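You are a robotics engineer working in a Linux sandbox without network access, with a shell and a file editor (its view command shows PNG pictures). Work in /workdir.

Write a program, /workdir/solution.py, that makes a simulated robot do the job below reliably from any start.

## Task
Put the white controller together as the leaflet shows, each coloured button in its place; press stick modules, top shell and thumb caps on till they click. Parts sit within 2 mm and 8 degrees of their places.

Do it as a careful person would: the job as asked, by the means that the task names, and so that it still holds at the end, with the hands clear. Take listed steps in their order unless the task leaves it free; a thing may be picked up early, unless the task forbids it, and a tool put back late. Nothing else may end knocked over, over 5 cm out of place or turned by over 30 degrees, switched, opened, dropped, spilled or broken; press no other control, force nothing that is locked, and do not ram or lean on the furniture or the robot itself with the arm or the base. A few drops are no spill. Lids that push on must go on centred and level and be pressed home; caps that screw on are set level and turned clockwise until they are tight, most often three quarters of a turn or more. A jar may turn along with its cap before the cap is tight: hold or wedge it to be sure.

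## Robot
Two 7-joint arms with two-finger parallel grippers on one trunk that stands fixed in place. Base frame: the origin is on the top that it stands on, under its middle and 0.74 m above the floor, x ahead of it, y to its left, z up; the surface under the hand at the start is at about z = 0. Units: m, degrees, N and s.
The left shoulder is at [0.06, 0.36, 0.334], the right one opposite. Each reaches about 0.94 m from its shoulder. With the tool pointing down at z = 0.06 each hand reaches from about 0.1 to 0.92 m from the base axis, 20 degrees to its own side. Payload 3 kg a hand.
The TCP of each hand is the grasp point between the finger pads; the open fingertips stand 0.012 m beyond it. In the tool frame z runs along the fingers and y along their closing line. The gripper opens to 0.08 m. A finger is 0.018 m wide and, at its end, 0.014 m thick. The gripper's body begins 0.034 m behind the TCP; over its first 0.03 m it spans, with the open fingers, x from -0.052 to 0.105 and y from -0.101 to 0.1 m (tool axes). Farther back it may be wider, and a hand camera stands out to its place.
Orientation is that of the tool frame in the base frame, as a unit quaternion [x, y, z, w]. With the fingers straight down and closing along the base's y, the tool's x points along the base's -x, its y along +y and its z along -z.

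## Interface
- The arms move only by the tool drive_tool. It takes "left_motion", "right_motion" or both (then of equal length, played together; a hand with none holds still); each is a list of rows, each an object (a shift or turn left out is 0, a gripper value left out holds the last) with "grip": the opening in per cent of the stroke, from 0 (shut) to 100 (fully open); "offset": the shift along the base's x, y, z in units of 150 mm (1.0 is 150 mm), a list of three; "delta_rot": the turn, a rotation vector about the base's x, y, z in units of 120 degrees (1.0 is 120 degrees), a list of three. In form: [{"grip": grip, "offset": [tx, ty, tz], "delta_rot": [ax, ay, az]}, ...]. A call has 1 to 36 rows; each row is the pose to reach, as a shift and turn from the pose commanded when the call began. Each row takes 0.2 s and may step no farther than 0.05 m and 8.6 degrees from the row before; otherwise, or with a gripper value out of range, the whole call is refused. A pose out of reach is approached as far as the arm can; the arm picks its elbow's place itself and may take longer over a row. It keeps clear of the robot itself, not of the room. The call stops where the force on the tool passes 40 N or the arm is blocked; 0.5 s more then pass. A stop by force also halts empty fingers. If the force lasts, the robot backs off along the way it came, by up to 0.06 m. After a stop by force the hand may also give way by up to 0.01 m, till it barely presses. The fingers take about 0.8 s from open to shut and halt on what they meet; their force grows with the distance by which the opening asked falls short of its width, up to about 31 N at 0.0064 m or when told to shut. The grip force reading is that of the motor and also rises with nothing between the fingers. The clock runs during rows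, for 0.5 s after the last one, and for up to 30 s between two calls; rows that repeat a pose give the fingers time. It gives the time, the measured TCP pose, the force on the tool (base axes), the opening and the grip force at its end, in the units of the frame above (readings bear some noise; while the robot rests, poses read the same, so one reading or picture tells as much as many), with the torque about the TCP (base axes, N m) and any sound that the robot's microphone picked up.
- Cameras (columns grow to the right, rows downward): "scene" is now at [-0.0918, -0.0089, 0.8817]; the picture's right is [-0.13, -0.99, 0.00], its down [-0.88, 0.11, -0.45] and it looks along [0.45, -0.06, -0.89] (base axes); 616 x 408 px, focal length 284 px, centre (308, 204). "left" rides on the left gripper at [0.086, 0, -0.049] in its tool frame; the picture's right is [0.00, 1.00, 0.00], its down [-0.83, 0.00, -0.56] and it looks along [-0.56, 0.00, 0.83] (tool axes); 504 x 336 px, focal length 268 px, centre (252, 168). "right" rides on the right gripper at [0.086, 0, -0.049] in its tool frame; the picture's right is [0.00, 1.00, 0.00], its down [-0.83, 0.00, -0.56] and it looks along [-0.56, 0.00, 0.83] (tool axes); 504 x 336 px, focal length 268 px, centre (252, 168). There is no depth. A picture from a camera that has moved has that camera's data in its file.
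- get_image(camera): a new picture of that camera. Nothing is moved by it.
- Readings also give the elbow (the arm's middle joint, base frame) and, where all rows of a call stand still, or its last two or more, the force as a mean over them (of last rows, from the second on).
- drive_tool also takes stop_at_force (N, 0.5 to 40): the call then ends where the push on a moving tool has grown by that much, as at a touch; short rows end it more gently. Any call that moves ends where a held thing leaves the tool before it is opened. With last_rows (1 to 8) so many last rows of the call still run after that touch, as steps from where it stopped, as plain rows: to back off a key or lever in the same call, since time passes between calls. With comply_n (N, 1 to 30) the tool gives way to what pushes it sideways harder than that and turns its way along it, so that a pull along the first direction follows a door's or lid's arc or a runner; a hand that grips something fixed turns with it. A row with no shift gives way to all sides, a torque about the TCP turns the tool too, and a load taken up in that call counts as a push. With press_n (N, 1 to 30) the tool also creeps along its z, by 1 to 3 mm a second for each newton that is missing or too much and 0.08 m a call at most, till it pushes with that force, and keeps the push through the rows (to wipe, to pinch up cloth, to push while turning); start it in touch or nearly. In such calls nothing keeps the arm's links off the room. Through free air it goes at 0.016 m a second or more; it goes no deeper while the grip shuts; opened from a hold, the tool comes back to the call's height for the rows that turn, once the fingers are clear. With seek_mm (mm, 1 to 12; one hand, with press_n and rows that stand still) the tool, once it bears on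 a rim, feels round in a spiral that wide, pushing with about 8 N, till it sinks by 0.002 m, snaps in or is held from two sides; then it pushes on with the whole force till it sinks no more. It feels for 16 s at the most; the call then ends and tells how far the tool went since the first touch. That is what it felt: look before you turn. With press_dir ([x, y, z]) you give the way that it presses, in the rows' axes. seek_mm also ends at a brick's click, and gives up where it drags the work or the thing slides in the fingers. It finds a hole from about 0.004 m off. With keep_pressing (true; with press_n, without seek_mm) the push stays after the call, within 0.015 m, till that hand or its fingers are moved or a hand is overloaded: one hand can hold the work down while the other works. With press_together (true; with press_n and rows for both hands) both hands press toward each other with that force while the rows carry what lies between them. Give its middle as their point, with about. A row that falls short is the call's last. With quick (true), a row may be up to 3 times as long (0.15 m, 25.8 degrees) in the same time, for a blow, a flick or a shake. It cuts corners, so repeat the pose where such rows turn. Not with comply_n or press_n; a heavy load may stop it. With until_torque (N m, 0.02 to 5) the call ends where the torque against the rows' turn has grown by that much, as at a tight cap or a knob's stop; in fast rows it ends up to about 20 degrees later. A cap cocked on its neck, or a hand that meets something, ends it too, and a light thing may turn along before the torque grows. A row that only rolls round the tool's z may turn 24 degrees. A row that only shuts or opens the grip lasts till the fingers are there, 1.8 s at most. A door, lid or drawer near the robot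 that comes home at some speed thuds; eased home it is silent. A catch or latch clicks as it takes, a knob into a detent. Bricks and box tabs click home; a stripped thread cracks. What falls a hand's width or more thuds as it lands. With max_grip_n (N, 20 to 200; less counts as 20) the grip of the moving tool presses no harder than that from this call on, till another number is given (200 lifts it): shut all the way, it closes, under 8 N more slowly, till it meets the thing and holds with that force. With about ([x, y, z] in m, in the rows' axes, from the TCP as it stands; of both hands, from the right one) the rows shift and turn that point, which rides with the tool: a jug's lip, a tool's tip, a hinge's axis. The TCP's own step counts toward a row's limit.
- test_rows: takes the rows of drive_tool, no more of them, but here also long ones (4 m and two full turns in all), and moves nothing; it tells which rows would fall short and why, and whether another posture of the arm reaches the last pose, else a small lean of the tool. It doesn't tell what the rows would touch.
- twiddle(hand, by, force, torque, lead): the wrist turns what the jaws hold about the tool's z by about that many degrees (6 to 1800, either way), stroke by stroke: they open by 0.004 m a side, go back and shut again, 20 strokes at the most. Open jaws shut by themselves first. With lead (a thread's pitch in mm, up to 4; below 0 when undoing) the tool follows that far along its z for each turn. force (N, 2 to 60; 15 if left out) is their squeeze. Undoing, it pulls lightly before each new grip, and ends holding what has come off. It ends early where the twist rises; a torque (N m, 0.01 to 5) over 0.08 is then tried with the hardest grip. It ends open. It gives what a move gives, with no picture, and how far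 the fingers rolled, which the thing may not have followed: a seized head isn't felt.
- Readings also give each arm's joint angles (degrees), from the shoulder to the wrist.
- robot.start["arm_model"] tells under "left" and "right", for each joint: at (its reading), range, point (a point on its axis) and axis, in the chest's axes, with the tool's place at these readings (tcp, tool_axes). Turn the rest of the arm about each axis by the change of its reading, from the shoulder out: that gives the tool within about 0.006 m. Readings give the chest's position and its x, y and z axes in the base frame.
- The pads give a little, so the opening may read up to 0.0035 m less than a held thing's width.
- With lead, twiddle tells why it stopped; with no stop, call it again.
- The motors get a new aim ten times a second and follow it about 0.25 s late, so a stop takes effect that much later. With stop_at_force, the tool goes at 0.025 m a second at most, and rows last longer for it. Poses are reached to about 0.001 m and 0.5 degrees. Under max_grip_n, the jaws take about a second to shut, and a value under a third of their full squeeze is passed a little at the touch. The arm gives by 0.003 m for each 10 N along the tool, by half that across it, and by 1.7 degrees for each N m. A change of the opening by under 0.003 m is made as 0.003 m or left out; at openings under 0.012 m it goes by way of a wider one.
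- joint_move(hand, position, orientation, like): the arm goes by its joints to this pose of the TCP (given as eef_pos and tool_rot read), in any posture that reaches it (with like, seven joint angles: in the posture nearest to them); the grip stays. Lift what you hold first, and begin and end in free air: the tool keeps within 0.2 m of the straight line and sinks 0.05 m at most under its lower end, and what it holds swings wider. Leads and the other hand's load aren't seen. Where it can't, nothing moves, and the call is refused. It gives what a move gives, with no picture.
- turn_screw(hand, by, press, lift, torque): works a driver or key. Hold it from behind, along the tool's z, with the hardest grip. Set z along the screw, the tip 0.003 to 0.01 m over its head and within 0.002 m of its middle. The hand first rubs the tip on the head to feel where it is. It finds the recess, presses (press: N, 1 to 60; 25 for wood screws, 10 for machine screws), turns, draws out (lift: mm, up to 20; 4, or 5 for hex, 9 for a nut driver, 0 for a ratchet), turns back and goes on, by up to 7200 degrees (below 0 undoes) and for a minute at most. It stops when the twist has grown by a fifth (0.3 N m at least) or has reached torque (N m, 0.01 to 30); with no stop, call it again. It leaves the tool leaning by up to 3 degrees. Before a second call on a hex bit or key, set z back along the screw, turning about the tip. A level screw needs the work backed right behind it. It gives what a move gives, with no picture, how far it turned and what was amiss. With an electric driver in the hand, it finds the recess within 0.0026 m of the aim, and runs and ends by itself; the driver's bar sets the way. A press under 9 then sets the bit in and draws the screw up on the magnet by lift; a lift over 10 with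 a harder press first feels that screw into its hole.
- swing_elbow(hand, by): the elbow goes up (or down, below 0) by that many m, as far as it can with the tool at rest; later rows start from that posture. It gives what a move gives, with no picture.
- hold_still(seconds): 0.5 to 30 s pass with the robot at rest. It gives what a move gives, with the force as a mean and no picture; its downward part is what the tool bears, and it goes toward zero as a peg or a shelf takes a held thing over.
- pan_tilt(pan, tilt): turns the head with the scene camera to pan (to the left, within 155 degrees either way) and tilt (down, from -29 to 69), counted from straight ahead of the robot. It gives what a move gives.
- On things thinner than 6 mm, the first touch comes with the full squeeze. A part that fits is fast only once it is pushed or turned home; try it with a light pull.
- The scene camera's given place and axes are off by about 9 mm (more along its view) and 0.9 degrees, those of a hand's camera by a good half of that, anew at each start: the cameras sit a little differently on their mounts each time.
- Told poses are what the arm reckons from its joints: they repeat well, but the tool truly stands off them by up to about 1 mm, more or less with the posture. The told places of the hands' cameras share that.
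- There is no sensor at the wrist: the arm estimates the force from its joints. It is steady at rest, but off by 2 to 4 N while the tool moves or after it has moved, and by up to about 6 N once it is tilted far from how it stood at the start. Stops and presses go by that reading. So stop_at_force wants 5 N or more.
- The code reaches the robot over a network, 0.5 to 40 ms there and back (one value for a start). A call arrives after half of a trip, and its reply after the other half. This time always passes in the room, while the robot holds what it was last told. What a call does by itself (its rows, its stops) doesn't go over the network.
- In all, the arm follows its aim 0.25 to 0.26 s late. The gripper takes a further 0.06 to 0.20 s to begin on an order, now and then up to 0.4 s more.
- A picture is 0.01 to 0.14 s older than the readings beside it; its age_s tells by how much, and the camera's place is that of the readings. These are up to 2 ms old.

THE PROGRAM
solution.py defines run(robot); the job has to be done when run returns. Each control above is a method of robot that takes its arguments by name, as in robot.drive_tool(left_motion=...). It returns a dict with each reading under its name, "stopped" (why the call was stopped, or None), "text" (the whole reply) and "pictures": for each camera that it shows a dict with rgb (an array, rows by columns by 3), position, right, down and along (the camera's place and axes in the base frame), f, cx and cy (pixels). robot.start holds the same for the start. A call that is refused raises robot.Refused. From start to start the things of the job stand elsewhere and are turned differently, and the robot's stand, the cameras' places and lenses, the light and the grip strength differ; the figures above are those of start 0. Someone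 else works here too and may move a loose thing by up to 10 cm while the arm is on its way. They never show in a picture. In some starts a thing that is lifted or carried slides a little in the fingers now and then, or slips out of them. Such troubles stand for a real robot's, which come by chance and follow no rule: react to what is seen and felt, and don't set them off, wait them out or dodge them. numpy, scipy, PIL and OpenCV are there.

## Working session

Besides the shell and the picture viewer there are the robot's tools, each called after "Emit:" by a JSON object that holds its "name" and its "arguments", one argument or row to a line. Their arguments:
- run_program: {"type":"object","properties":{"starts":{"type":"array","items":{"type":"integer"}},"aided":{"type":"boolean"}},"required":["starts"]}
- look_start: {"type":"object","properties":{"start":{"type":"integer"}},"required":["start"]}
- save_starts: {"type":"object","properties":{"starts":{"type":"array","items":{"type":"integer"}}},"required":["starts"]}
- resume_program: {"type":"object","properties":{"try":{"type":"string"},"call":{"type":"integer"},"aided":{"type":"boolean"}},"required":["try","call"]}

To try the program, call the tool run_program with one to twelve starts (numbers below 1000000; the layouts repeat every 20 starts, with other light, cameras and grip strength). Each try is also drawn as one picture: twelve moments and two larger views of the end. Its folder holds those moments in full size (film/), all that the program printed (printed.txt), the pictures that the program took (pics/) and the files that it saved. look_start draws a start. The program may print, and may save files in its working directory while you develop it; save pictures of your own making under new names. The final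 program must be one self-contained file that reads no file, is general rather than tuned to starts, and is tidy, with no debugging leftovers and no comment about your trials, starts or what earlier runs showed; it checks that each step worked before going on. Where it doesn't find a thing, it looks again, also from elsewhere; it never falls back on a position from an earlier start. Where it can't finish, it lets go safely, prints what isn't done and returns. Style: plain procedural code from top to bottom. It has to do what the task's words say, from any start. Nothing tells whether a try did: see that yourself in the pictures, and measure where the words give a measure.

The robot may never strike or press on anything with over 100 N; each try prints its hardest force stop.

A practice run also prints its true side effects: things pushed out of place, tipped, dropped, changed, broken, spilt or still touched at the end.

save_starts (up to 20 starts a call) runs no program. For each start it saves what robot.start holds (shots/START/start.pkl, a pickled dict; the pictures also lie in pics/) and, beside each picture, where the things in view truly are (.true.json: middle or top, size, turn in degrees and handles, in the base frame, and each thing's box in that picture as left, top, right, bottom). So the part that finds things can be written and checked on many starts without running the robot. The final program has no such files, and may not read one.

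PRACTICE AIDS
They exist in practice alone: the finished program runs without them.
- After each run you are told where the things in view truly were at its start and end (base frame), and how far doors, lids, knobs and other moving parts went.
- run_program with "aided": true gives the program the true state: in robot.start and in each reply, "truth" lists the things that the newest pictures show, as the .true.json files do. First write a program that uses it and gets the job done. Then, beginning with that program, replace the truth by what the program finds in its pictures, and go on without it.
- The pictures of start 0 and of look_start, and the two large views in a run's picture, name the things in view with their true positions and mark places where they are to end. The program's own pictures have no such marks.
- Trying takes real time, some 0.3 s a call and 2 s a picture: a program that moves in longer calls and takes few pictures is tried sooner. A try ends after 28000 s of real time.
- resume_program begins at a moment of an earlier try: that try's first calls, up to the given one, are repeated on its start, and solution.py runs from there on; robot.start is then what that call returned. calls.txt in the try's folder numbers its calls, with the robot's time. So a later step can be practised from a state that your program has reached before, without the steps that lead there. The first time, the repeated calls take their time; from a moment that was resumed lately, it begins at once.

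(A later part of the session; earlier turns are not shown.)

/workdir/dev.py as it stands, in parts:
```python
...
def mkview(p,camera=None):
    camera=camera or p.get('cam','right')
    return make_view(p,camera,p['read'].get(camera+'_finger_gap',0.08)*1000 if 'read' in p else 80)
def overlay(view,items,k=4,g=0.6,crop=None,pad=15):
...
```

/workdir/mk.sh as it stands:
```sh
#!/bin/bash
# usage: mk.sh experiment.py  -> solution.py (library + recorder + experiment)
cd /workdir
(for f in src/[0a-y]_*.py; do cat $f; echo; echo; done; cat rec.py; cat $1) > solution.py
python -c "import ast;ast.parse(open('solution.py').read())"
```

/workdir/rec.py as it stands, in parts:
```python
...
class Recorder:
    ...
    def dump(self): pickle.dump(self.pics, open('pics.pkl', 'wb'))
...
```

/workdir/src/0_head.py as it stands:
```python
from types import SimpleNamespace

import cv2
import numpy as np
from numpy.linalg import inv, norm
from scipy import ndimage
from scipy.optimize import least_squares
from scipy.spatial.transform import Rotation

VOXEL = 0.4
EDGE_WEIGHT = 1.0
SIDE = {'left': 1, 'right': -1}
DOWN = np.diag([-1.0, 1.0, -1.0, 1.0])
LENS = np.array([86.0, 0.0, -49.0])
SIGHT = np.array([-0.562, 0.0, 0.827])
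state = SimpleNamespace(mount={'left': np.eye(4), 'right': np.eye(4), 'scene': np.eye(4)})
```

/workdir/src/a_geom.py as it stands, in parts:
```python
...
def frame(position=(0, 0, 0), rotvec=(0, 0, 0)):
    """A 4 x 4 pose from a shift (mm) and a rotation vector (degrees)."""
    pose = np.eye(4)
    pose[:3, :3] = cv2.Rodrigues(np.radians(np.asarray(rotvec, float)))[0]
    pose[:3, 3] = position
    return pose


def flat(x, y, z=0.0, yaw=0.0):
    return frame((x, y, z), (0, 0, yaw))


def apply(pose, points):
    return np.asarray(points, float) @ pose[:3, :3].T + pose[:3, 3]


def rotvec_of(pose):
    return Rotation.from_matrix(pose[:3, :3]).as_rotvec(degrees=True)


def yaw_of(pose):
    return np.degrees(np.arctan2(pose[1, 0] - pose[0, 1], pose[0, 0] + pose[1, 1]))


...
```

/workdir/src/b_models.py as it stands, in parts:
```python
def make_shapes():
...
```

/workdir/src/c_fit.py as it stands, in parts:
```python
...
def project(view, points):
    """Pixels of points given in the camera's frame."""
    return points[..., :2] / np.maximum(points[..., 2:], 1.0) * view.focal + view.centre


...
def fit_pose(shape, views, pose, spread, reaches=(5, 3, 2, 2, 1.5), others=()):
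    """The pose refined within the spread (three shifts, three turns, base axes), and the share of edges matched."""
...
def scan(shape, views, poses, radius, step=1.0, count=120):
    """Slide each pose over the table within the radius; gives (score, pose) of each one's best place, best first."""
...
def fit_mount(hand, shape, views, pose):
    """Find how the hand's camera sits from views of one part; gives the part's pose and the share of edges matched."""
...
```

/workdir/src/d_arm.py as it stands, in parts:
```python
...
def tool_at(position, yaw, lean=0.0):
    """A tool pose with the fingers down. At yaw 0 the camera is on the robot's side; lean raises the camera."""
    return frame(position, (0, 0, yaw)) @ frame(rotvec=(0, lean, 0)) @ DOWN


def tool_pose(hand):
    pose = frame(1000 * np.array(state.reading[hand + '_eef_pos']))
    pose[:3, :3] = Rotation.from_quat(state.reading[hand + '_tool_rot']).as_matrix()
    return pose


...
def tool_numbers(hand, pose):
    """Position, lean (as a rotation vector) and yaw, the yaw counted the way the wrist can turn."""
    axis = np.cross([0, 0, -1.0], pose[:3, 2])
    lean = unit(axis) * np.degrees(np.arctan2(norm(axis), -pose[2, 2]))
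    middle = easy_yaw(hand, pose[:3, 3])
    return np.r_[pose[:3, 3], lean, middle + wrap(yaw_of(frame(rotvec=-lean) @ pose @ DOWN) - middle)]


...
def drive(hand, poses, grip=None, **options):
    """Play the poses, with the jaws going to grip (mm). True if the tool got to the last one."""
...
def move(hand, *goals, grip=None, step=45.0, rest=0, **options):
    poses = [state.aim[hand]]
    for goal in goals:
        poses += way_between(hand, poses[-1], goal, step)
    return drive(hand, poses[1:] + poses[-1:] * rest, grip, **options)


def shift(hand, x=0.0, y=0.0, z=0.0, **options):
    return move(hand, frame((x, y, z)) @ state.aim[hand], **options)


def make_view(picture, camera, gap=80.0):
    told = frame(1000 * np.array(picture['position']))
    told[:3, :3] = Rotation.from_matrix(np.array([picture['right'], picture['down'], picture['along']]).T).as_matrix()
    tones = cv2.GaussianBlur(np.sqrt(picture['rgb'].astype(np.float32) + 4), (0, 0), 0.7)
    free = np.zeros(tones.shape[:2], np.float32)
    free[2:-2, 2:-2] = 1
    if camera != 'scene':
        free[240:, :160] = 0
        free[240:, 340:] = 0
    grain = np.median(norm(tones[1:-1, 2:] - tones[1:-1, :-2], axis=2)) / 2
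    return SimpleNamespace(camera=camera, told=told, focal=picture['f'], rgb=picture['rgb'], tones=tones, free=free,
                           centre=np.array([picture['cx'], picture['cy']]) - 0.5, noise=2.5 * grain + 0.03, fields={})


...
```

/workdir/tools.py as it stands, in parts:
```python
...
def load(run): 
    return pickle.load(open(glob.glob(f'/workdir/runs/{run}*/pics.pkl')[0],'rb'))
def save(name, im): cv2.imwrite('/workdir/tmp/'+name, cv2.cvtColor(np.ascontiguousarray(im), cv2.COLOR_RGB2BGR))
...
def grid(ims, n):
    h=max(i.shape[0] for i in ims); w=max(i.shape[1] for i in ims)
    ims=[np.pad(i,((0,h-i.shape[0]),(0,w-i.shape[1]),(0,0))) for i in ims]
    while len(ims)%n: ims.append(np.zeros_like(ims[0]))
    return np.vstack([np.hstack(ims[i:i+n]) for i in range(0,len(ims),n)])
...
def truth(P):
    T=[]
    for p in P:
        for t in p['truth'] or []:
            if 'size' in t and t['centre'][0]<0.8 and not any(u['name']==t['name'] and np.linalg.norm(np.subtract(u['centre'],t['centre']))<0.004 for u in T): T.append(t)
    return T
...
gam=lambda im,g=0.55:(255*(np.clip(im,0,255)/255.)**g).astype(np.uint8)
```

View /workdir/tmp/a.png

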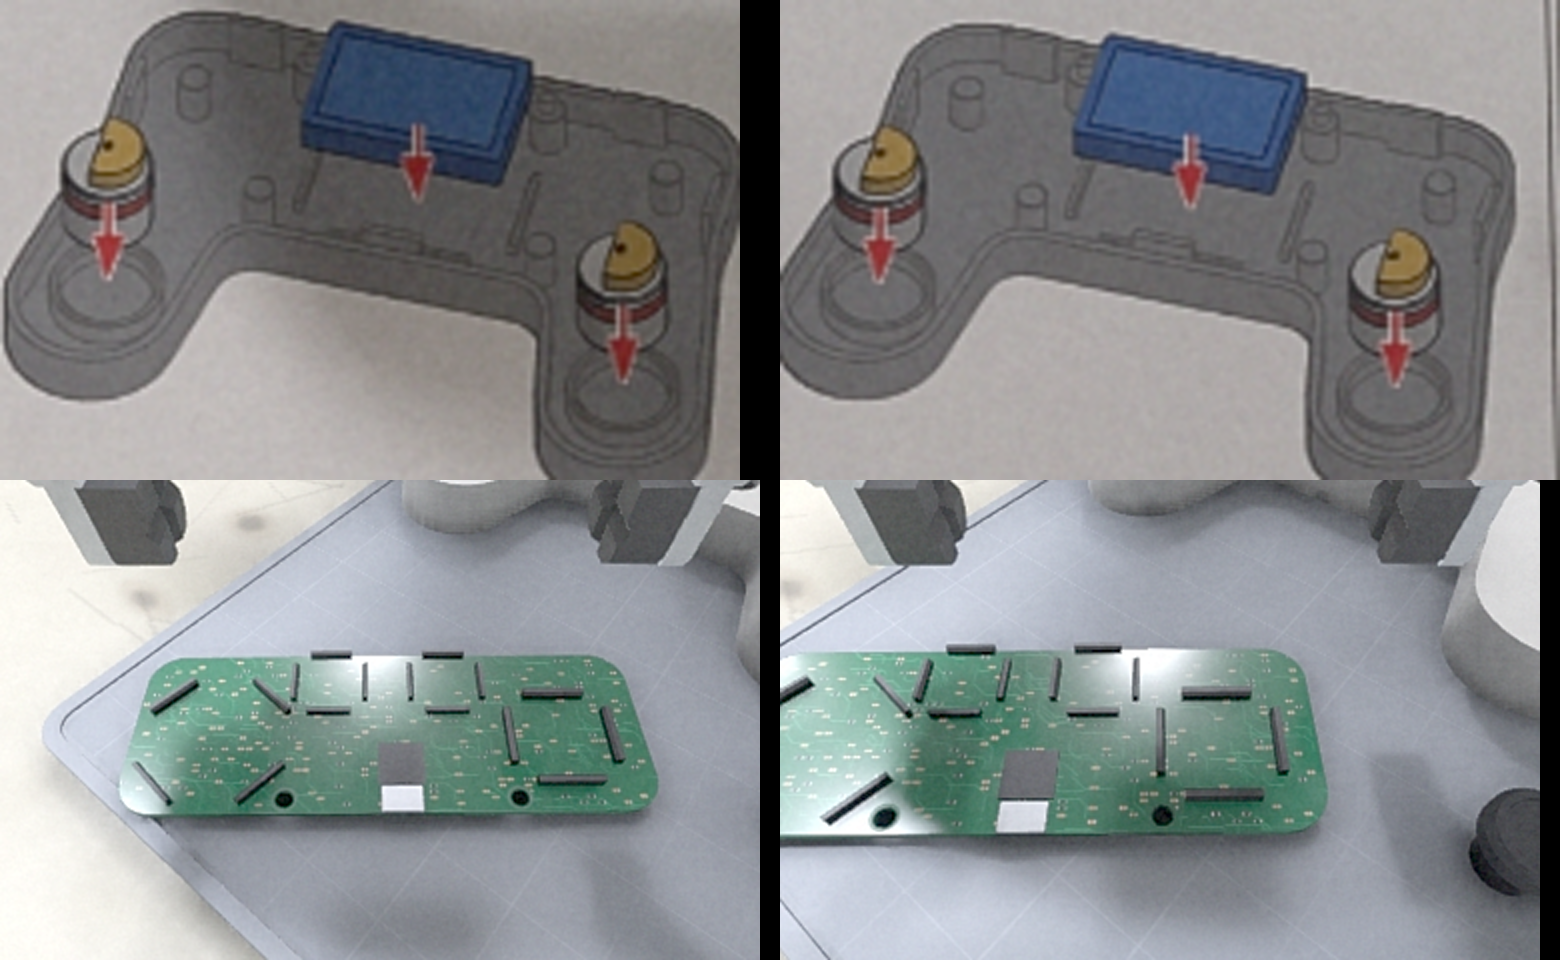

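```bash
cd /workdir && python -c "
from tools import *
A=load('006')
for p in A[:9]: print(p['name'],p['cam'],p['position'],p['along'],p['read']['right_eef_pos'],p['read']['right_tool_rot'],p['read']['right_finger_gap'])
save('a.png',grid([gam(p['rgb'],0.8)[::-1,::-1] for p in A[:9]],3))
"
```

```text
Traceback (most recent call last):
  File "<string>", line 4, in <module>
    for p in A[:9]: print(p['name'],p['cam'],p['position'],p['along'],p['read']['right_eef_pos'],p['read']['right_tool_rot'],p['read']['right_finger_gap'])
                                    ~^^^^^^^
KeyError: 'cam'
```

View /workdir/tmp/a.png

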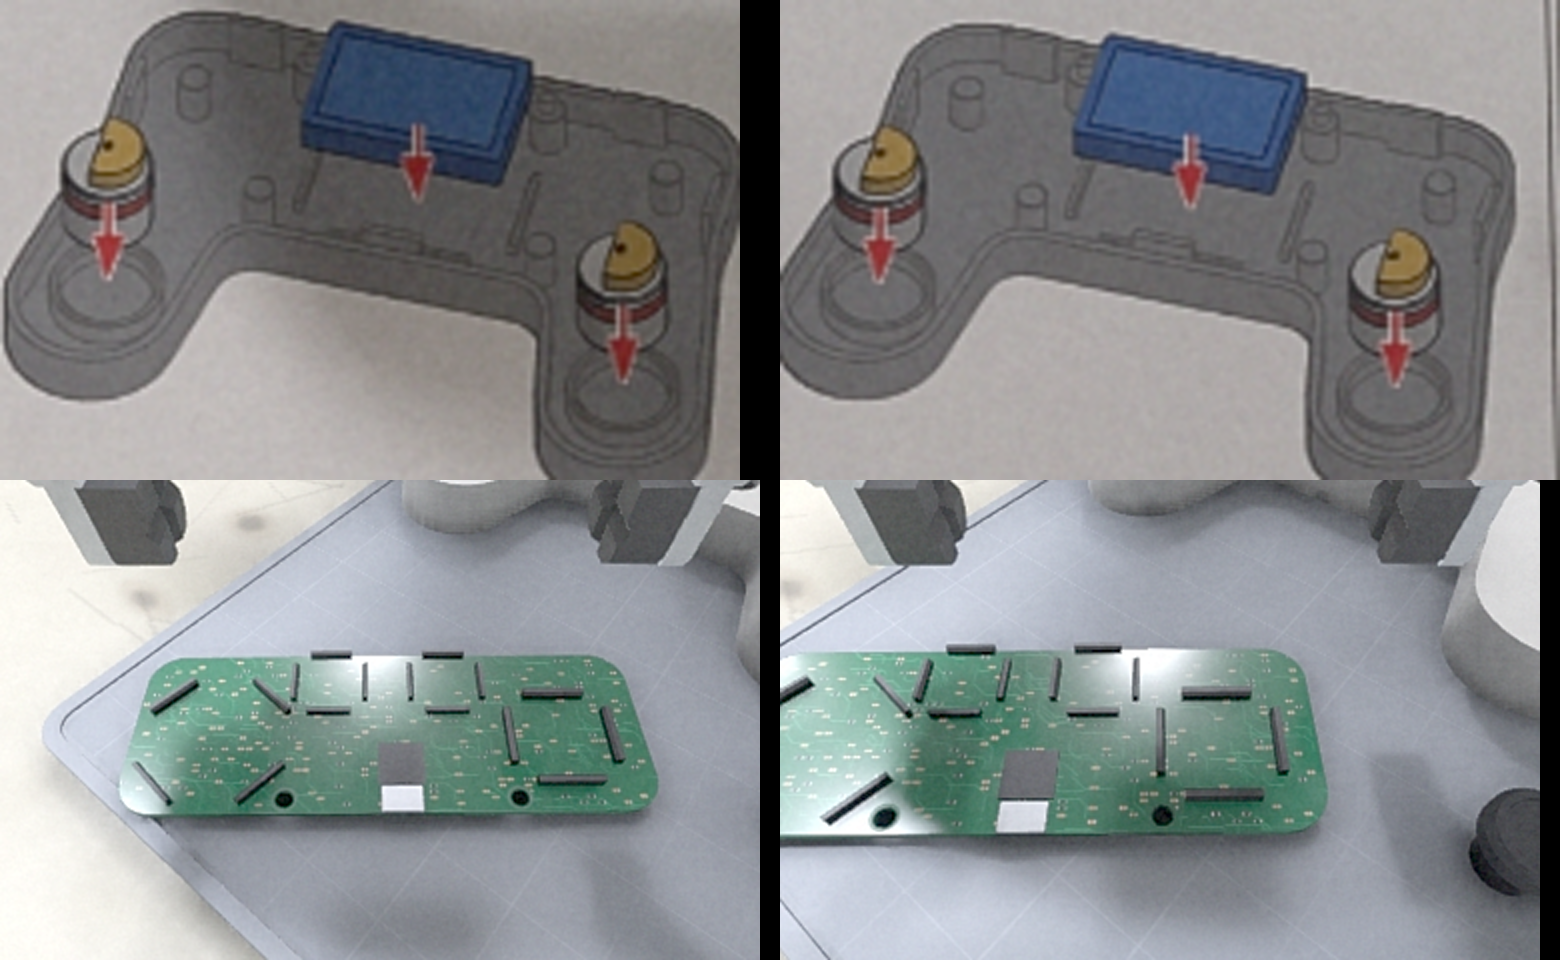

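```bash
cd /workdir && python -c "
from tools import *
A=load('006')
for p in A[:9]: print(p['name'],p['position'],p['along'],p['read']['right_eef_pos'],p['read']['right_tool_rot'],p['read']['right_finger_gap'])
save('a.png',grid([gam(p['rgb'],0.8)[::-1,::-1] for p in A[:9]],3))
"
```

```text
Traceback (most recent call last):
  File "<string>", line 4, in <module>
    for p in A[:9]: print(p['name'],p['position'],p['along'],p['read']['right_eef_pos'],p['read']['right_tool_rot'],p['read']['right_finger_gap'])
                                                             ~~~~~~~~~^^^^^^^^^^^^^^^^^
KeyError: 'right_eef_pos'
```

View /workdir/tmp/a.png

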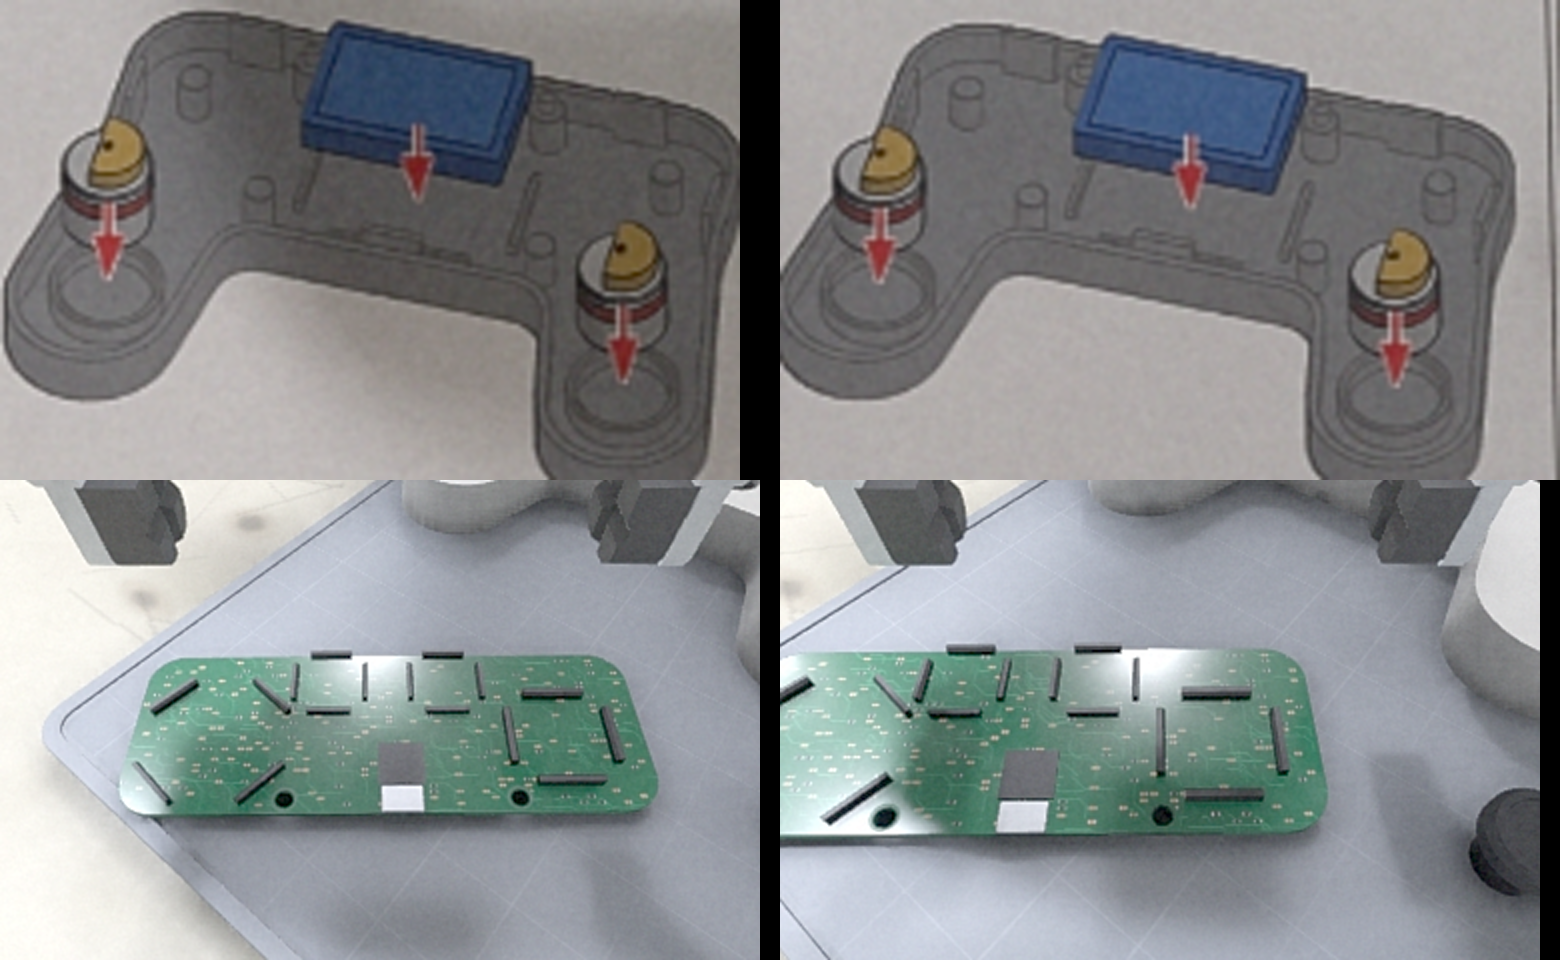

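```bash
cd /workdir && python -c "
from tools import *
A=load('006')
save('g.png',grid([gam(p['rgb'],0.8)[::-1,::-1] for p in A[:9]],3))
print([p['name'] for p in A[:9]])
"
```

```text
['grip', 'grip', 'grip', 'grip', 'grip', 'self', 'grip', 'grip', 'grip']
```

View /workdir/tmp/g.png

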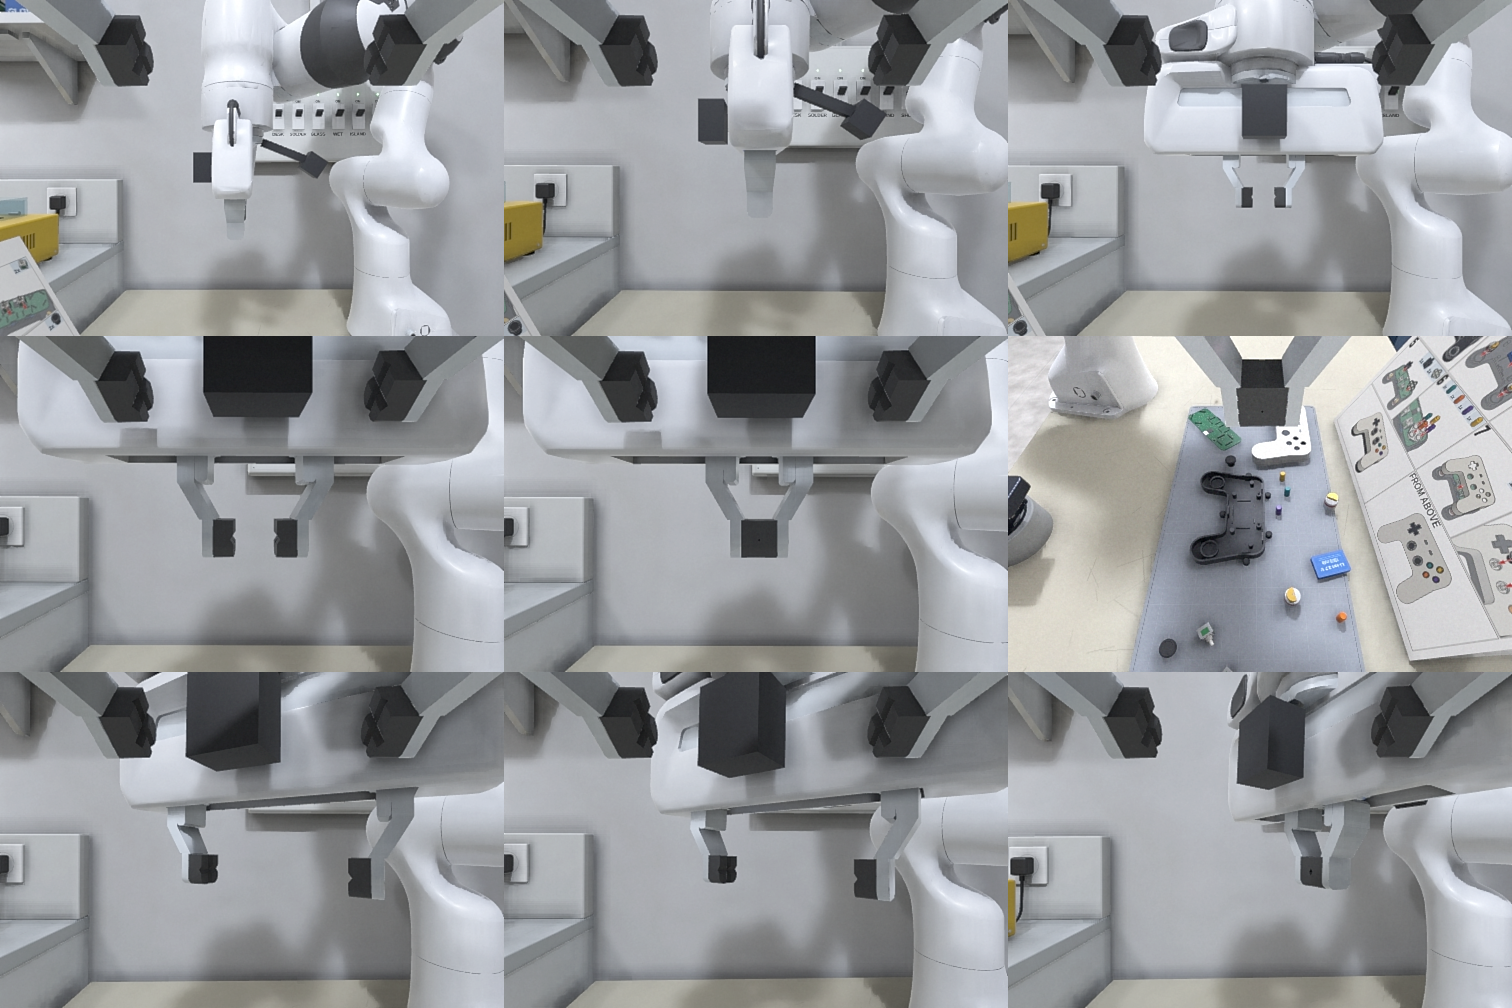

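```bash
cd /workdir && python - <<'EOF'
from dev import *
import pickle
for s in (0,1,2,5,9,14):
    st=pickle.load(open(f'shots/{s}/start.pkl','rb')); state.reading=st
    for h in SIDE:
        p=st['pictures'][h]; v=make_view(p,h); T=inv(tool_pose(h))@v.told
        print(s,h,T[:3,3],T[:3,2].round(4).tolist(),p['f'],p['rgb'].shape,p['cx'],p['cy'],st['chest position'], st['arm_model'][h]['point'][0])
    p=st['pictures']['scene']; print('   ',p['position'],p['f'],st['head pan, tilt'])
EOF
```

```text
0 left [ 86.    -0.47 -50.  ] [-0.5621, 0.0008, 0.827] 268.2 (336, 504, 3) 252.0 168.0 [0.0001, -0.0, 0.334] [0.06, 0.36, 0.0]
0 right [ 86.8   1.5 -48.2] [-0.5621, -0.0, 0.827] 268.2 (336, 504, 3) 252.0 168.0 [0.0001, -0.0, 0.334] [0.06, -0.36, 0.0]
    [-0.09 -0.01  0.88] 284.2 [-7.4, 63.1]
1 left [ 86.2   -0.13 -49.8 ] [-0.5628, -0.0001, 0.8266] 268.2 (336, 504, 3) 252.0 168.0 [-0.0002, 0.0001, 0.3341] [0.06, 0.36, 0.0]
1 right [ 85.3    2.17 -47.6 ] [-0.5628, 0.0001, 0.8266] 268.2 (336, 504, 3) 252.0 168.0 [-0.0002, 0.0001, 0.3341] [0.06, -0.36, 0.0]
    [-0.09 -0.01  0.88] 241.1 [-9.7, 62.2]
2 left [ 85.8  -0.3 -49.4] [-0.5635, -0.002, 0.8261] 268.2 (336, 504, 3) 252.0 168.0 [0.0001, -0.0, 0.3339] [0.06, 0.36, 0.0]
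2 right [ 85.8   1.6 -47.8] [-0.5635, -0.0019, 0.8261] 268.2 (336, 504, 3) 252.0 168.0 [0.0001, -0.0, 0.3339] [0.06, -0.36, 0.0]
    [-0.09  0.01  0.88] 299.7 [8.1, 62.8]
5 left [ 86.4   0.3 -49.9] [-0.562, -0.0006, 0.8271] 268.2 (336, 504, 3) 252.0 168.0 [-0.0, -0.0001, 0.3342] [0.06, 0.36, 0.0]
5 right [ 85.7   -1.87 -47.8 ] [-0.5618, -0.0001, 0.8272] 268.2 (336, 504, 3) 252.0 168.0 [-0.0, -0.0001, 0.3342] [0.06, -0.36, 0.0]
    [-0.09 -0.    0.88] 257.8 [-0.2, 62.0]
9 left [ 86.    -0.3  -50.07] [-0.5616, -0.0007, 0.8274] 268.2 (336, 504, 3) 252.0 168.0 [0.0001, -0.0001, 0.3341] [0.06, 0.36, 0.0]
9 right [ 85.7    1.8  -47.97] [-0.5617, -0.0009, 0.8273] 268.2 (336, 504, 3) 252.0 168.0 [0.0001, -0.0001, 0.3341] [0.06, -0.36, 0.0]
    [-0.1  -0.02  0.88] 251.9 [-13.5, 64.6]
14 left [ 86.1  -0.1 -49.5] [-0.5636, -0.0004, 0.826] 268.2 (336, 504, 3) 252.0 168.0 [-0.0, -0.0001, 0.3341] [0.06, 0.36, 0.0]
14 right [ 84.9    1.37 -47.8 ] [-0.5626, -0.0001, 0.8268] 268.2 (336, 504, 3) 252.0 168.0 [-0.0, -0.0001, 0.3341] [0.06, -0.36, 0.0]
    [-0.09  0.01  0.88] 260.1 [4.4, 60.8]
```

```bash
cd /workdir && python - <<'EOF'
from dev import *
for run in ('009','008'):
  for p in load(run)[:26:2]:
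    state.reading=p['read']; v=mkview(p); T=inv(tool_pose('right'))@v.told
    print(run,p['name'],T[:3,3],T[:3,2].round(4).tolist(),T[:3,0].round(4).tolist())
EOF
```

```text
009 leaf [ 85.31   1.27 -47.63] [-0.5623, 0.0024, 0.8269] [0.002, 1.0, -0.0016]
009 leaf [ 85.48   1.21 -47.31] [-0.5627, 0.0009, 0.8266] [0.0018, 1.0, 0.0001]
009 leaf [ 85.26   1.41 -47.3 ] [-0.5626, 0.0002, 0.8267] [0.0016, 1.0, 0.0009]
009 shell [ 84.2    1.44 -48.7 ] [-0.5624, -0.0011, 0.8268] [0.0005, 1.0, 0.0017]
009 shell [ 84.47  -1.49 -48.92] [-0.5625, 0.0009, 0.8268] [0.0021, 1.0, 0.0004]
009 shell [ 86.59  -1.22 -47.33] [-0.5614, 0.0, 0.8275] [0.0004, 1.0, 0.0003]
009 mod [ 84.83  -1.52 -47.81] [-0.5633, 0.0002, 0.8263] [0.002, 1.0, 0.0011]
009 mod [ 85.86   1.86 -47.69] [-0.5633, 0.0026, 0.8262] [0.0015, 1.0, -0.0021]
009 pad [ 85.1   -1.42 -47.9 ] [-0.5618, -0.0006, 0.8273] [0.0012, 1.0, 0.0016]
009 pad [ 85.69   1.99 -47.61] [-0.563, 0.0009, 0.8265] [0.0006, 1.0, -0.0006]
009 cap [ 84.75  -1.3  -47.8 ] [-0.5621, -0.0005, 0.8271] [0.0001, 1.0, 0.0007]
009 cap [ 85.56   2.   -47.95] [-0.5613, 0.0005, 0.8276] [0.0016, 1.0, 0.0005]
009 but [ 83.95   0.73 -48.91] [-0.5625, 0.0003, 0.8268] [0.0007, 1.0, 0.0001]
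008 shell [ 85.85   1.64 -47.69] [-0.5619, 0.0012, 0.8272] [0.0008, 1.0, -0.0009]
008 shell [ 87.91   0.77 -47.64] [-0.562, -0.0001, 0.8271] [0.0003, 1.0, 0.0003]
008 shell [ 84.04   0.8  -47.76] [-0.5636, 0.0003, 0.826] [0.0006, 1.0, 0.0]
008 shell [ 85.4   -1.7  -48.07] [-0.5615, 0.0003, 0.8275] [-0.0001, 1.0, -0.0004]
008 shell [ 85.93   2.04 -47.73] [-0.5611, -0.0006, 0.8278] [0.0011, 1.0, 0.0015]
008 shell [ 84.14   0.7  -48.06] [-0.5619, 0.0001, 0.8272] [0.0009, 1.0, 0.0005]
008 shell [ 85.93   1.66 -47.75] [-0.561, 0.001, 0.8278] [0.0004, 1.0, -0.001]
008 shell [ 84.24   0.93 -47.66] [-0.5625, -0.0014, 0.8268] [-0.0014, 1.0, 0.0008]
008 top [ 85.97   1.82 -47.59] [-0.5623, -0.0006, 0.8269] [0.0003, 1.0, 0.0009]
008 top [ 83.97   0.6  -47.78] [-0.5622, 0.0009, 0.827] [-0.0001, 1.0, -0.0012]
008 top [ 86.51   1.93 -47.58] [-0.5624, 0.0001, 0.8269] [-0.0001, 1.0, -0.0001]
008 top [ 85.85   2.16 -47.79] [-0.561, 0.0003, 0.8278] [0.0013, 1.0, 0.0005]
008 top [ 84.46   0.6  -48.04] [-0.5636, -0.0001, 0.826] [0.0004, 1.0, 0.0003]
```

```bash
cd /workdir && python - <<'EOF'
from dev import *
for run in ('009','008'):
  D=[];M=[];P=[]
  for p in load(run)[:50]:
    state.reading=p['read']; v=mkview(p); T=tool_pose('right'); R=v.told[:3,:3]@np.array([[0,-0.827,-0.5621],[1,0,0],[0,-0.5621,0.827]]).T
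    d=v.told[:3,3]-T[:3,3]-R@LENS; D.append(d); M.append(np.c_[R,np.eye(3)]); P.append(np.r_[T[:3,3],tool_numbers('right',T)[3:]])
  x=np.linalg.lstsq(np.vstack(M),np.concatenate(D),rcond=None)[0]; print(run,'tool-fixed',x[:3],'base-fixed',x[3:], 'res',np.std(np.vstack(M)@x-np.concatenate(D)))
  for d,m,p in list(zip(D,M,P))[::2]: print(p.round(0),d,d-m@x)
EOF
```

```text
009 tool-fixed [-0.03  0.09  0.01] base-fixed [ 1.33  1.4  -1.07] res 0.12883880306592302
[615.  60. 289.  -0. -29.  -0.  -0.] [ 1.26  1.51 -0.84] [-0.1   0.02  0.22]
[ 615. -150.  288.   -0.  -29.   -0.   -0.] [ 1.27  1.36 -1.16] [-0.1  -0.13 -0.09]
[577.  50. 215.  -0. -29.  -0.  -0.] [ 1.47  1.5  -1.07] [ 0.1   0.01 -0.  ]
[362.  30.  99.   0.  30.   0.   0.] [ 1.45  1.4  -1.13] [ 0.09 -0.09 -0.03]
[325.  68.  99. -30.   0.   0.  90.] [ 1.34  1.32 -0.81] [ 0.1  -0.11  0.3 ]
[287.  30. 100.   0. -30.   0. 180.] [ 1.43  1.2  -1.19] [ 0.12 -0.12 -0.09]
[309. -80.  64.   0.  -0.   0. 100.] [ 1.18  1.46 -1.07] [-0.06  0.04  0.02]
[ 324. -107.   67.   -5.   -9.   -0.  -30.] [ 1.41  1.6  -1.13] [ 0.    0.14 -0.05]
[ 369. -175.   56.    0.    0.    0.  100.] [ 1.21  1.12 -1.14] [-0.02 -0.3  -0.05]
[ 384. -202.   59.   -5.   -9.   -0.  -30.] [ 1.53  1.51 -1.22] [ 0.13  0.05 -0.14]
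[ 253. -129.   60.   -0.    0.   -0.  100.] [ 1.08  1.45 -1.2 ] [-0.15  0.04 -0.12]
[ 268. -158.   63.   -5.   -9.   -0.  -30.] [ 1.56  1.54 -1.04] [0.15 0.08 0.03]
[394. -76.  48. -12.  32.   0.  20.] [ 1.32  1.31 -1.2 ] [ 0.   -0.19 -0.09]
008 tool-fixed [-0.06  0.03  0.04] base-fixed [-0.72  1.84 -1.13] res 0.14784536913516189
[359.  30.  91.   0.  34.   0.   0.] [-0.63  1.76 -1.17] [ 0.06 -0.11  0.03]
[313.  32. 104.   0.   0.   0. -45.] [-0.81  1.91 -1.37] [-0.16  0.1  -0.19]
[316.  26. 103.  -0.   0.  -0.  90.] [-0.85  2.04 -1.09] [-0.1   0.15  0.09]
[320.  30. 103.  -0.   0.   0. 180.] [-0.55  1.68 -0.99] [ 0.22 -0.12  0.18]
[373. -16.  52.   0.  34.   0.   0.] [-0.77  2.06 -1.14] [-0.09  0.2   0.06]
[330.   9.  62.  -0.   0.  -0.  90.] [-0.75  1.84 -0.97] [-0.   -0.06  0.2 ]
[373.  75.  52.   0.  34.   0.  -0.] [-0.76  1.75 -1.14] [-0.07 -0.12  0.06]
[330. 100.  62.  -0.   0.   0.  90.] [-0.78  1.78 -1.3 ] [-0.03 -0.12 -0.13]
[441. 210.  87.  -0.  34.   0.  -0.] [-0.74  1.8  -1.17] [-0.05 -0.07  0.03]
[398. 212. 101.  -0.  -0.  -0.  90.] [-0.64  2.03 -1.21] [ 0.11  0.14 -0.03]
[439. 175.  60.  -0.  -0.  -0.  -0.] [-0.49  1.93 -1.4 ] [ 0.16  0.06 -0.23]
[454. 240.  52.  -0.  34.   0.   0.] [-0.68  2.24 -1.15] [0.01 0.37 0.06]
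[409. 270.  60.   0.  -0.   0.  90.] [-0.62  1.62 -0.8 ] [ 0.13 -0.28  0.37]
[284. 227.  68.   0.   0.   0.   0.] [-0.85  1.87 -1.15] [-0.19  0.01  0.02]
[264. 237.  68.   0.  -0.   0. 129.] [-0.78  1.85 -1.06] [-0.   -0.02  0.11]
[335. 202.  52.  -0.  34.   0.   0.] [-0.64  1.8  -1.22] [ 0.05 -0.07 -0.02]
[277. 220.  52.   0.  -0.   0. 129.] [-0.8   1.8  -1.09] [-0.02 -0.06  0.08]
[270. 267.  52.   0.   0.   0.  39.] [-0.63  1.93 -1.23] [ 0.06  0.03 -0.06]
[442. -95.  52.   0.  34.   0.   0.] [-0.57  1.95 -1.24] [ 0.12  0.08 -0.04]
[398. -65.  52.  -0.  -0.  -0.  90.] [-0.46  2.07 -1.23] [ 0.29  0.18 -0.06]
[497. -50.  52.   0.  34.   0.   0.] [-0.73  2.21 -1.17] [-0.04  0.35  0.03]
[440.  85.  52.   0.  34.   0.   0.] [-0.84  1.75 -1.08] [-0.16 -0.12  0.12]
[ 353. -160.   52.    0.   34.    0.   -0.] [-1.02  1.77 -1.16] [-0.33 -0.1   0.04]
[ 324. -184.   52.    0.    0.    0.  -60.] [-0.89  2.01 -1.13] [-0.23  0.21  0.05]
[ 288. -142.   52.    0.   -0.    0.  140.] [-0.86  1.9  -1.15] [-0.07  0.05  0.02]
```

```bash
cd /workdir && python - <<'EOF'
from dev import *
S=make_shapes()
CR=np.array([[0,-0.827,-0.5621],[1,0,0],[0,-0.5621,0.827]])
for run in ('008','009'):
  A=[p for p in load(run) if p['name']=='shell']
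  for w in (0,0.5,1):
    V=[]
    for p in A:
        state.reading=p['read']; v=mkview(p); T=tool_pose('right'); R=v.told[:3,:3]@CR.T
        v.told[:3,3]+=w*(T[:3,3]+R@LENS-v.told[:3,3]); V.append(v)
    state.mount['right']=np.eye(4)
    pose,m=fit_mount('right',S['lower shell'],V,flat(338.5,30,7,-90))
    d=np.array([fit_pose(S['lower shell'],[v],pose,[.5,.5,.5,0,0,.2],(2,1.5))[0][:3,3]-pose[:3,3] for v in V])
    print(run,w,pose[:3,3],'%.3f'%m,d.std(0).round(3).tolist())
EOF
```

```text
008 0 [337.08  31.9    5.99] 0.672 [0.09, 0.099, 0.124]
008 0.5 [337.46  30.98   6.52] 0.679 [0.063, 0.074, 0.096]
008 1 [337.84  30.07   7.04] 0.673 [0.069, 0.106, 0.086]
009 0 [339.24  31.49   6.25] 0.672 [0.075, 0.077, 0.084]
009 0.5 [338.54  30.82   6.66] 0.681 [0.052, 0.031, 0.04]
009 1 [337.84  30.15   7.06] 0.680 [0.058, 0.054, 0.08]
```

```bash
cd /workdir
python - <<'EOF'
s=open('src/0_head.py').read()
s=s.replace("""LENS = np.array([86.0, 0.0, -49.0])
SIGHT = np.array([-0.562, 0.0, 0.827])
state = SimpleNamespace(mount={'left': np.eye(4), 'right': np.eye(4), 'scene': np.eye(4)})""","""CAMERA = np.array([[0, -0.8271, -0.5621, 86], [1, 0, 0, 0], [0, -0.5621, 0.8271, -49], [0, 0, 0, 1]])
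state = SimpleNamespace(mount={'left': CAMERA, 'right': CAMERA, 'scene': np.eye(4)})""")
open('src/0_head.py','w').write(s)
s=open('src/d_arm.py').read()
s=s[:s.index('def make_view')]
s+='''def opening(hand):
    return 1000 * state.reading[hand + '_finger_gap']


def hand_blocks(gap):
    """The hand as blocks (least corner, most corner) in the tool's frame; the first six are the fingers."""
    half = gap / 2
    finger = [((-9, half, -7), (9, half + 14, 12)), ((-10, half + 4, -18), (10, half + 21, -7)),
              ((-10.5, half + 4, -45), (10.5, half + 27, -18))]
    blocks = np.array(finger + [((x0, -y1, z0), (x1, -y0, z1)) for (x0, y0, z0), (x1, y1, z1) in finger]
                      + [((-22, -101, -110), (22, 101, -34)), ((-52, -18, -80), (-22, 18, -42)), ((22, -16, -85), (105, 16, -36))])
    return blocks


def corners_of(block):
    return np.array([(x, y, z) for x in block[:, 0] for y in block[:, 1] for z in block[:, 2]])


def make_view(picture, camera):
    """A picture made ready for fitting. A hand camera's place is reckoned from the tool's reading."""
    told = frame(1000 * np.array(picture['position']))
    told[:3, :3] = Rotation.from_matrix(np.array([picture['right'], picture['down'], picture['along']]).T).as_matrix()
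    tones = cv2.GaussianBlur(np.sqrt(picture['rgb'].astype(np.float32) + 4), (0, 0), 0.7)
    grain = np.median(norm(tones[1:-1, 2:] - tones[1:-1, :-2], axis=2)) / 2
    view = SimpleNamespace(camera=camera, told=told, focal=picture['f'], rgb=picture['rgb'], tones=tones, fields={},
                           centre=np.array([picture['cx'], picture['cy']]) - 0.5, noise=2.5 * grain + 0.03)
    covered = np.pad(np.zeros(np.subtract(tones.shape[:2], 2), np.uint8), 1, constant_values=1)
    if camera in SIDE:
        view.told = told @ inv(CAMERA)
        view.told[:3, 3] = tool_pose(camera)[:3, 3]
        for block in hand_blocks(opening(camera))[:6]:
            pixels = project(view, apply(inv(state.mount[camera]), corners_of(block)))
            cv2.fillConvexPoly(covered, cv2.convexHull(pixels.round().astype(np.int32)), 1)
    view.free = 1.0 - cv2.dilate(covered, np.ones((5, 5), np.uint8)).astype(np.float32)
    return view


def photo(camera):
    return make_view(state.robot.get_image(camera=camera)['pictures'][camera], camera)


def viewing_pose(target, yaw, lean, distance, lowest=50.0):
    """The tool pose whose camera has the target in the middle of its picture."""
    pose = tool_at((0, 0, 0), yaw, lean)
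    sight, lens = (pose @ CAMERA)[:3, 2:].T
    position = np.asarray(target, float) - lens - sight * distance
    return frame(position + sight * max(lowest - position[2], 0) / sight[2]) @ pose
'''
open('src/d_arm.py','w').write(s)
s=open('dev.py').read()
s=s.replace("""    return make_view(p,camera,p['read'].get(camera+'_finger_gap',0.08)*1000 if 'read' in p else 80)""","""    state.reading=p['read']
    if camera!='scene' and camera+'_eef_pos' not in p['read']:
        R=np.array([p['right'],p['down'],p['along']]).T@CAMERA[:3,:3].T
        state.reading={camera+'_eef_pos':np.array(p['position'])-R@CAMERA[:3,3]/1000,camera+'_tool_rot':[0,1,0,0],camera+'_finger_gap':0.08}
    return make_view(p,camera)""")
open('dev.py','w').write(s)
EOF
cat > exp/e2.py <<'EOF'
def snap(h,name):
    state.robot.tag=name; return photo(h)
def err(h,goal):
    T=tool_pose(h); return np.r_[T[:3,3]-goal[:3,3], rotvec_of(T@inv(goal))]
def say(h,what):
    r=state.reading
    extra={k:v for k,v in r.items() if not any(k.startswith(a) for a in ('left_','right_','chest','head','text','pictures','truth','right joints','left joints')) and v is not None}
    print('   ',what,'#%d'%state.robot.n,tool_pose(h)[:3,3],'F',r[h+'_contact_force'],'gap',r[h+'_finger_gap'],r[h+'_gripper_force'],extra)
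def settle(h,goal,tol=0.3):
    for k in range(6):
        e=goal[:3,3]-tool_pose(h)[:3,3]
        if norm(e[:2])<tol and abs(e[2])<0.6: break
        shift(h,*(e*(1 if k==0 else 0.6)))
    return k
JOBS=[('battery',(402,-41,7,-107),(0,-3,2.9),90,0,4.0,46,4,0),
      ('motor',(404,40,7,18),(-58.5,-48,2.9),180,0,11,20,6,0),
      ('motor',(464,-149,7,-116),(58.5,-48,2.9),180,0,11,20,6,0),
      ('board',(273,210,7,-90),(0,0,12.4),180,20,0.8,46,6,0),
      ('module',(313,-100,7,-90),(-15,-13,16),180,0,3.5,16,3,1),
      ('module',(313,-150,7,-90),(15,-13,16),180,0,3.5,16,3,1),
      ('direction pad',(396,-294,-1,32),(-42,4,16),180,0,6,24,3,0),
      ('button pad',(373,-195,7,-90),(42,4,16),180,0,3,39,3,0),
      ('button',(486,-46,-1,-90),(42,-8.5,18),180,0,7,9,5,0),
      ('button',(469,94,7,-180),(29.5,4,18),270,-3.5,7,9,5,0),
      ('button',(462,8,7,-180),(42,16.5,18),270,-3.5,7,9,5,0),
      ('button',(353,-90,7,-90),(54.5,4,18),180,-3.5,7,9,5,0),
      ('top shell',(419,210,7,-90),(0,0,12.6),180,0,6,58,10,1),
      ('cap',(275,-84,7,-90),(-15,-13,31),180,0,5,19,8,1),
      ('cap',(257,-150,7,-90),(15,-13,31),180,2,5,19,8,1)]
def run(robot):
    R=state.robot=Recorder(robot); state.reading=robot.start; state.aim={h:tool_pose(h) for h in SIDE}
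    try: work()
    finally: R.dump()
def work():
    S=make_shapes(); h='right'
    move('left',tool_at((350,500,350),0))
    V=[]
    for yaw,lean in ((-30,0),(10,30),(90,0),(135,30),(180,0)):
        move(h,viewing_pose((325,30,15),yaw,lean,170),rest=3); V.append(snap(h,'shell'))
    base,m=fit_mount(h,S['lower shell'],V,flat(338,30,7,-90)); print('base',base[:3,3],rotvec_of(base),m,repr(state.mount[h].round(5).tolist()))
    for axis in (0,1):
        p0=tool_pose(h)[:3,3]; out=[]
        for d in [0.15]*16+[-0.15]*16:
            shift(h,*(d*np.eye(3)[axis])); out.append(tool_pose(h)[:3,3]-p0)
        print(np.array(out).T.round(1))
    placed=[]
    for n,(kind,at,seat,gyaw,off,tip,width,entry,click) in enumerate(JOBS[:6]):
        print(n,kind); shape=S[kind]; pose=flat(*at)
        G=tool_at((0,0,tip+12),gyaw)@frame((off,0,0))
        T=pose@G; top=shape.points[:,2].max()
        move(h,frame((0,0,90-state.aim[h][2,3]))@state.aim[h],frame((0,0,90-T[2,3]))@T@frame((-40,0,0)),grip=min(width+30,80))
        move(h,frame((0,0,62-T[2,3]))@T@frame((-40,0,0)),rest=3); A=snap(h,'pickA')
        move(h,frame((0,0,top-tip+8))@T,rest=3); B=snap(h,'pickB')
        pose=scan(shape,[A,B],[pose],5)[0][1]; pose,m=fit_pose(shape,[A,B],pose,[3,3,0.5,0,0,3],(3,2,2,1.5)); print('  found',pose[:3,3],yaw_of(pose),m)
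        T=pose@G
        move(h,frame((0,0,4))@T,grip=width+8,step=8); settle(h,frame((0,0,4))@T); shift(h,z=-4,step=2); k=settle(h,T,0.5); say(h,'at grasp %d %s'%(k,err(h,T)))
        C=snap(h,'open'); p2,m=fit_pose(shape,[C],pose,[1,1,0.1,0,0,1],(3,2,1.5)); print('  open',(inv(C.told)@p2)[:3,3],(inv(C.told)@pose)[:3,3],m)
        drive(h,[state.aim[h]]*2,grip=0); say(h,'closed')
        D=snap(h,'closed'); p2,m=fit_pose(shape,[D],pose,[1,1,0.1,0,0,1],(3,2,1.5)); held=inv(D.told)@p2; print('  closed',held[:3,3],yaw_of(p2)-yaw_of(D.told@DOWN),m)
        shift(h,z=10,step=4); shift(h,z=75-state.aim[h][2,3],step=20); say(h,'lifted')
        P=base@flat(*seat)@inv(held)
        move(h,frame((0,0,75-P[2,3]))@P,frame((0,0,30))@P,rest=3,step=25); say(h,'hover')
        E=snap(h,'hover'); p3,m=fit_pose(shape,[E],E.told@held,[1,1,0.1,0.3,0.3,1],(3,2,1.5)); print('  in hand',(inv(E.told)@p3)[:3,3],rotvec_of(p3@inv(E.told@held)),m)
        p4,m=fit_pose(shape,[E],E.told@held,[1,1,1,2,2,1],(3,2,1.5)); print('  in hand free',(inv(E.told)@p4)[:3,3],rotvec_of(p4@inv(E.told@held)),m)
        ref,refpose=('board',board) if n>3 else ('lower shell',base)
        b2,m=fit_pose(S[ref],[E],refpose,[1,1,0.2,0,0,0.3],(3,2,1.5),others=[(shape,p3)]+[q for q in placed if q[0] is not S[ref] and (n<=3 or q[0] is not S['lower shell'])]); print('  ref',(b2[:3,3]-refpose[:3,3]),yaw_of(b2)-yaw_of(refpose),m)
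        goal=(b2@flat(*seat[:2],3.6)) if n>3 else b2@flat(*seat)
        P=goal@inv(held)
        move(h,frame((0,0,entry+2))@P,step=8); k=settle(h,frame((0,0,entry+2))@P); say(h,'above %d %s'%(k,err(h,P)))
        ok=shift(h,z=-entry-3.5,step=0.8,stop_at_force=8); say(h,'down %s %s'%(ok,err(h,P)))
        if click:
            for k in range(4):
                shift(h,z=-2,step=0.7); say(h,'press %s'%err(h,P))
                if state.reading[h+'_contact_force'][2]>25: break
            shift(h,z=2*k+1,step=2)
        snap(h,'seated')
        drive(h,[state.aim[h]]*2,grip=width+6); say(h,'released')
        shift(h,z=10,step=4); shift(h,z=30,step=20,rest=3); F=snap(h,'check')
        p5,m=fit_pose(shape,[F],goal,[1,1,1,1,1,2],(4,3,2,1.5)); print('  result',(inv(base)@p5)[:3,3],rotvec_of(inv(base)@p5),m)
        placed.append((shape,p5))
        if kind=='board':
            V=[F]
            for yaw,lean in ((90,30),(180,0)):
                move(h,viewing_pose((335,30,22),yaw,lean,140,70),rest=3); V.append(snap(h,'boardin'))
            board,m=fit_pose(shape,V,p5,[1,1,1,1,1,1]); print('  board',(inv(base)@board)[:3,3],rotvec_of(inv(base)@board),m)
EOF
./mk.sh exp/e2.py
```

```text
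(no output)
```

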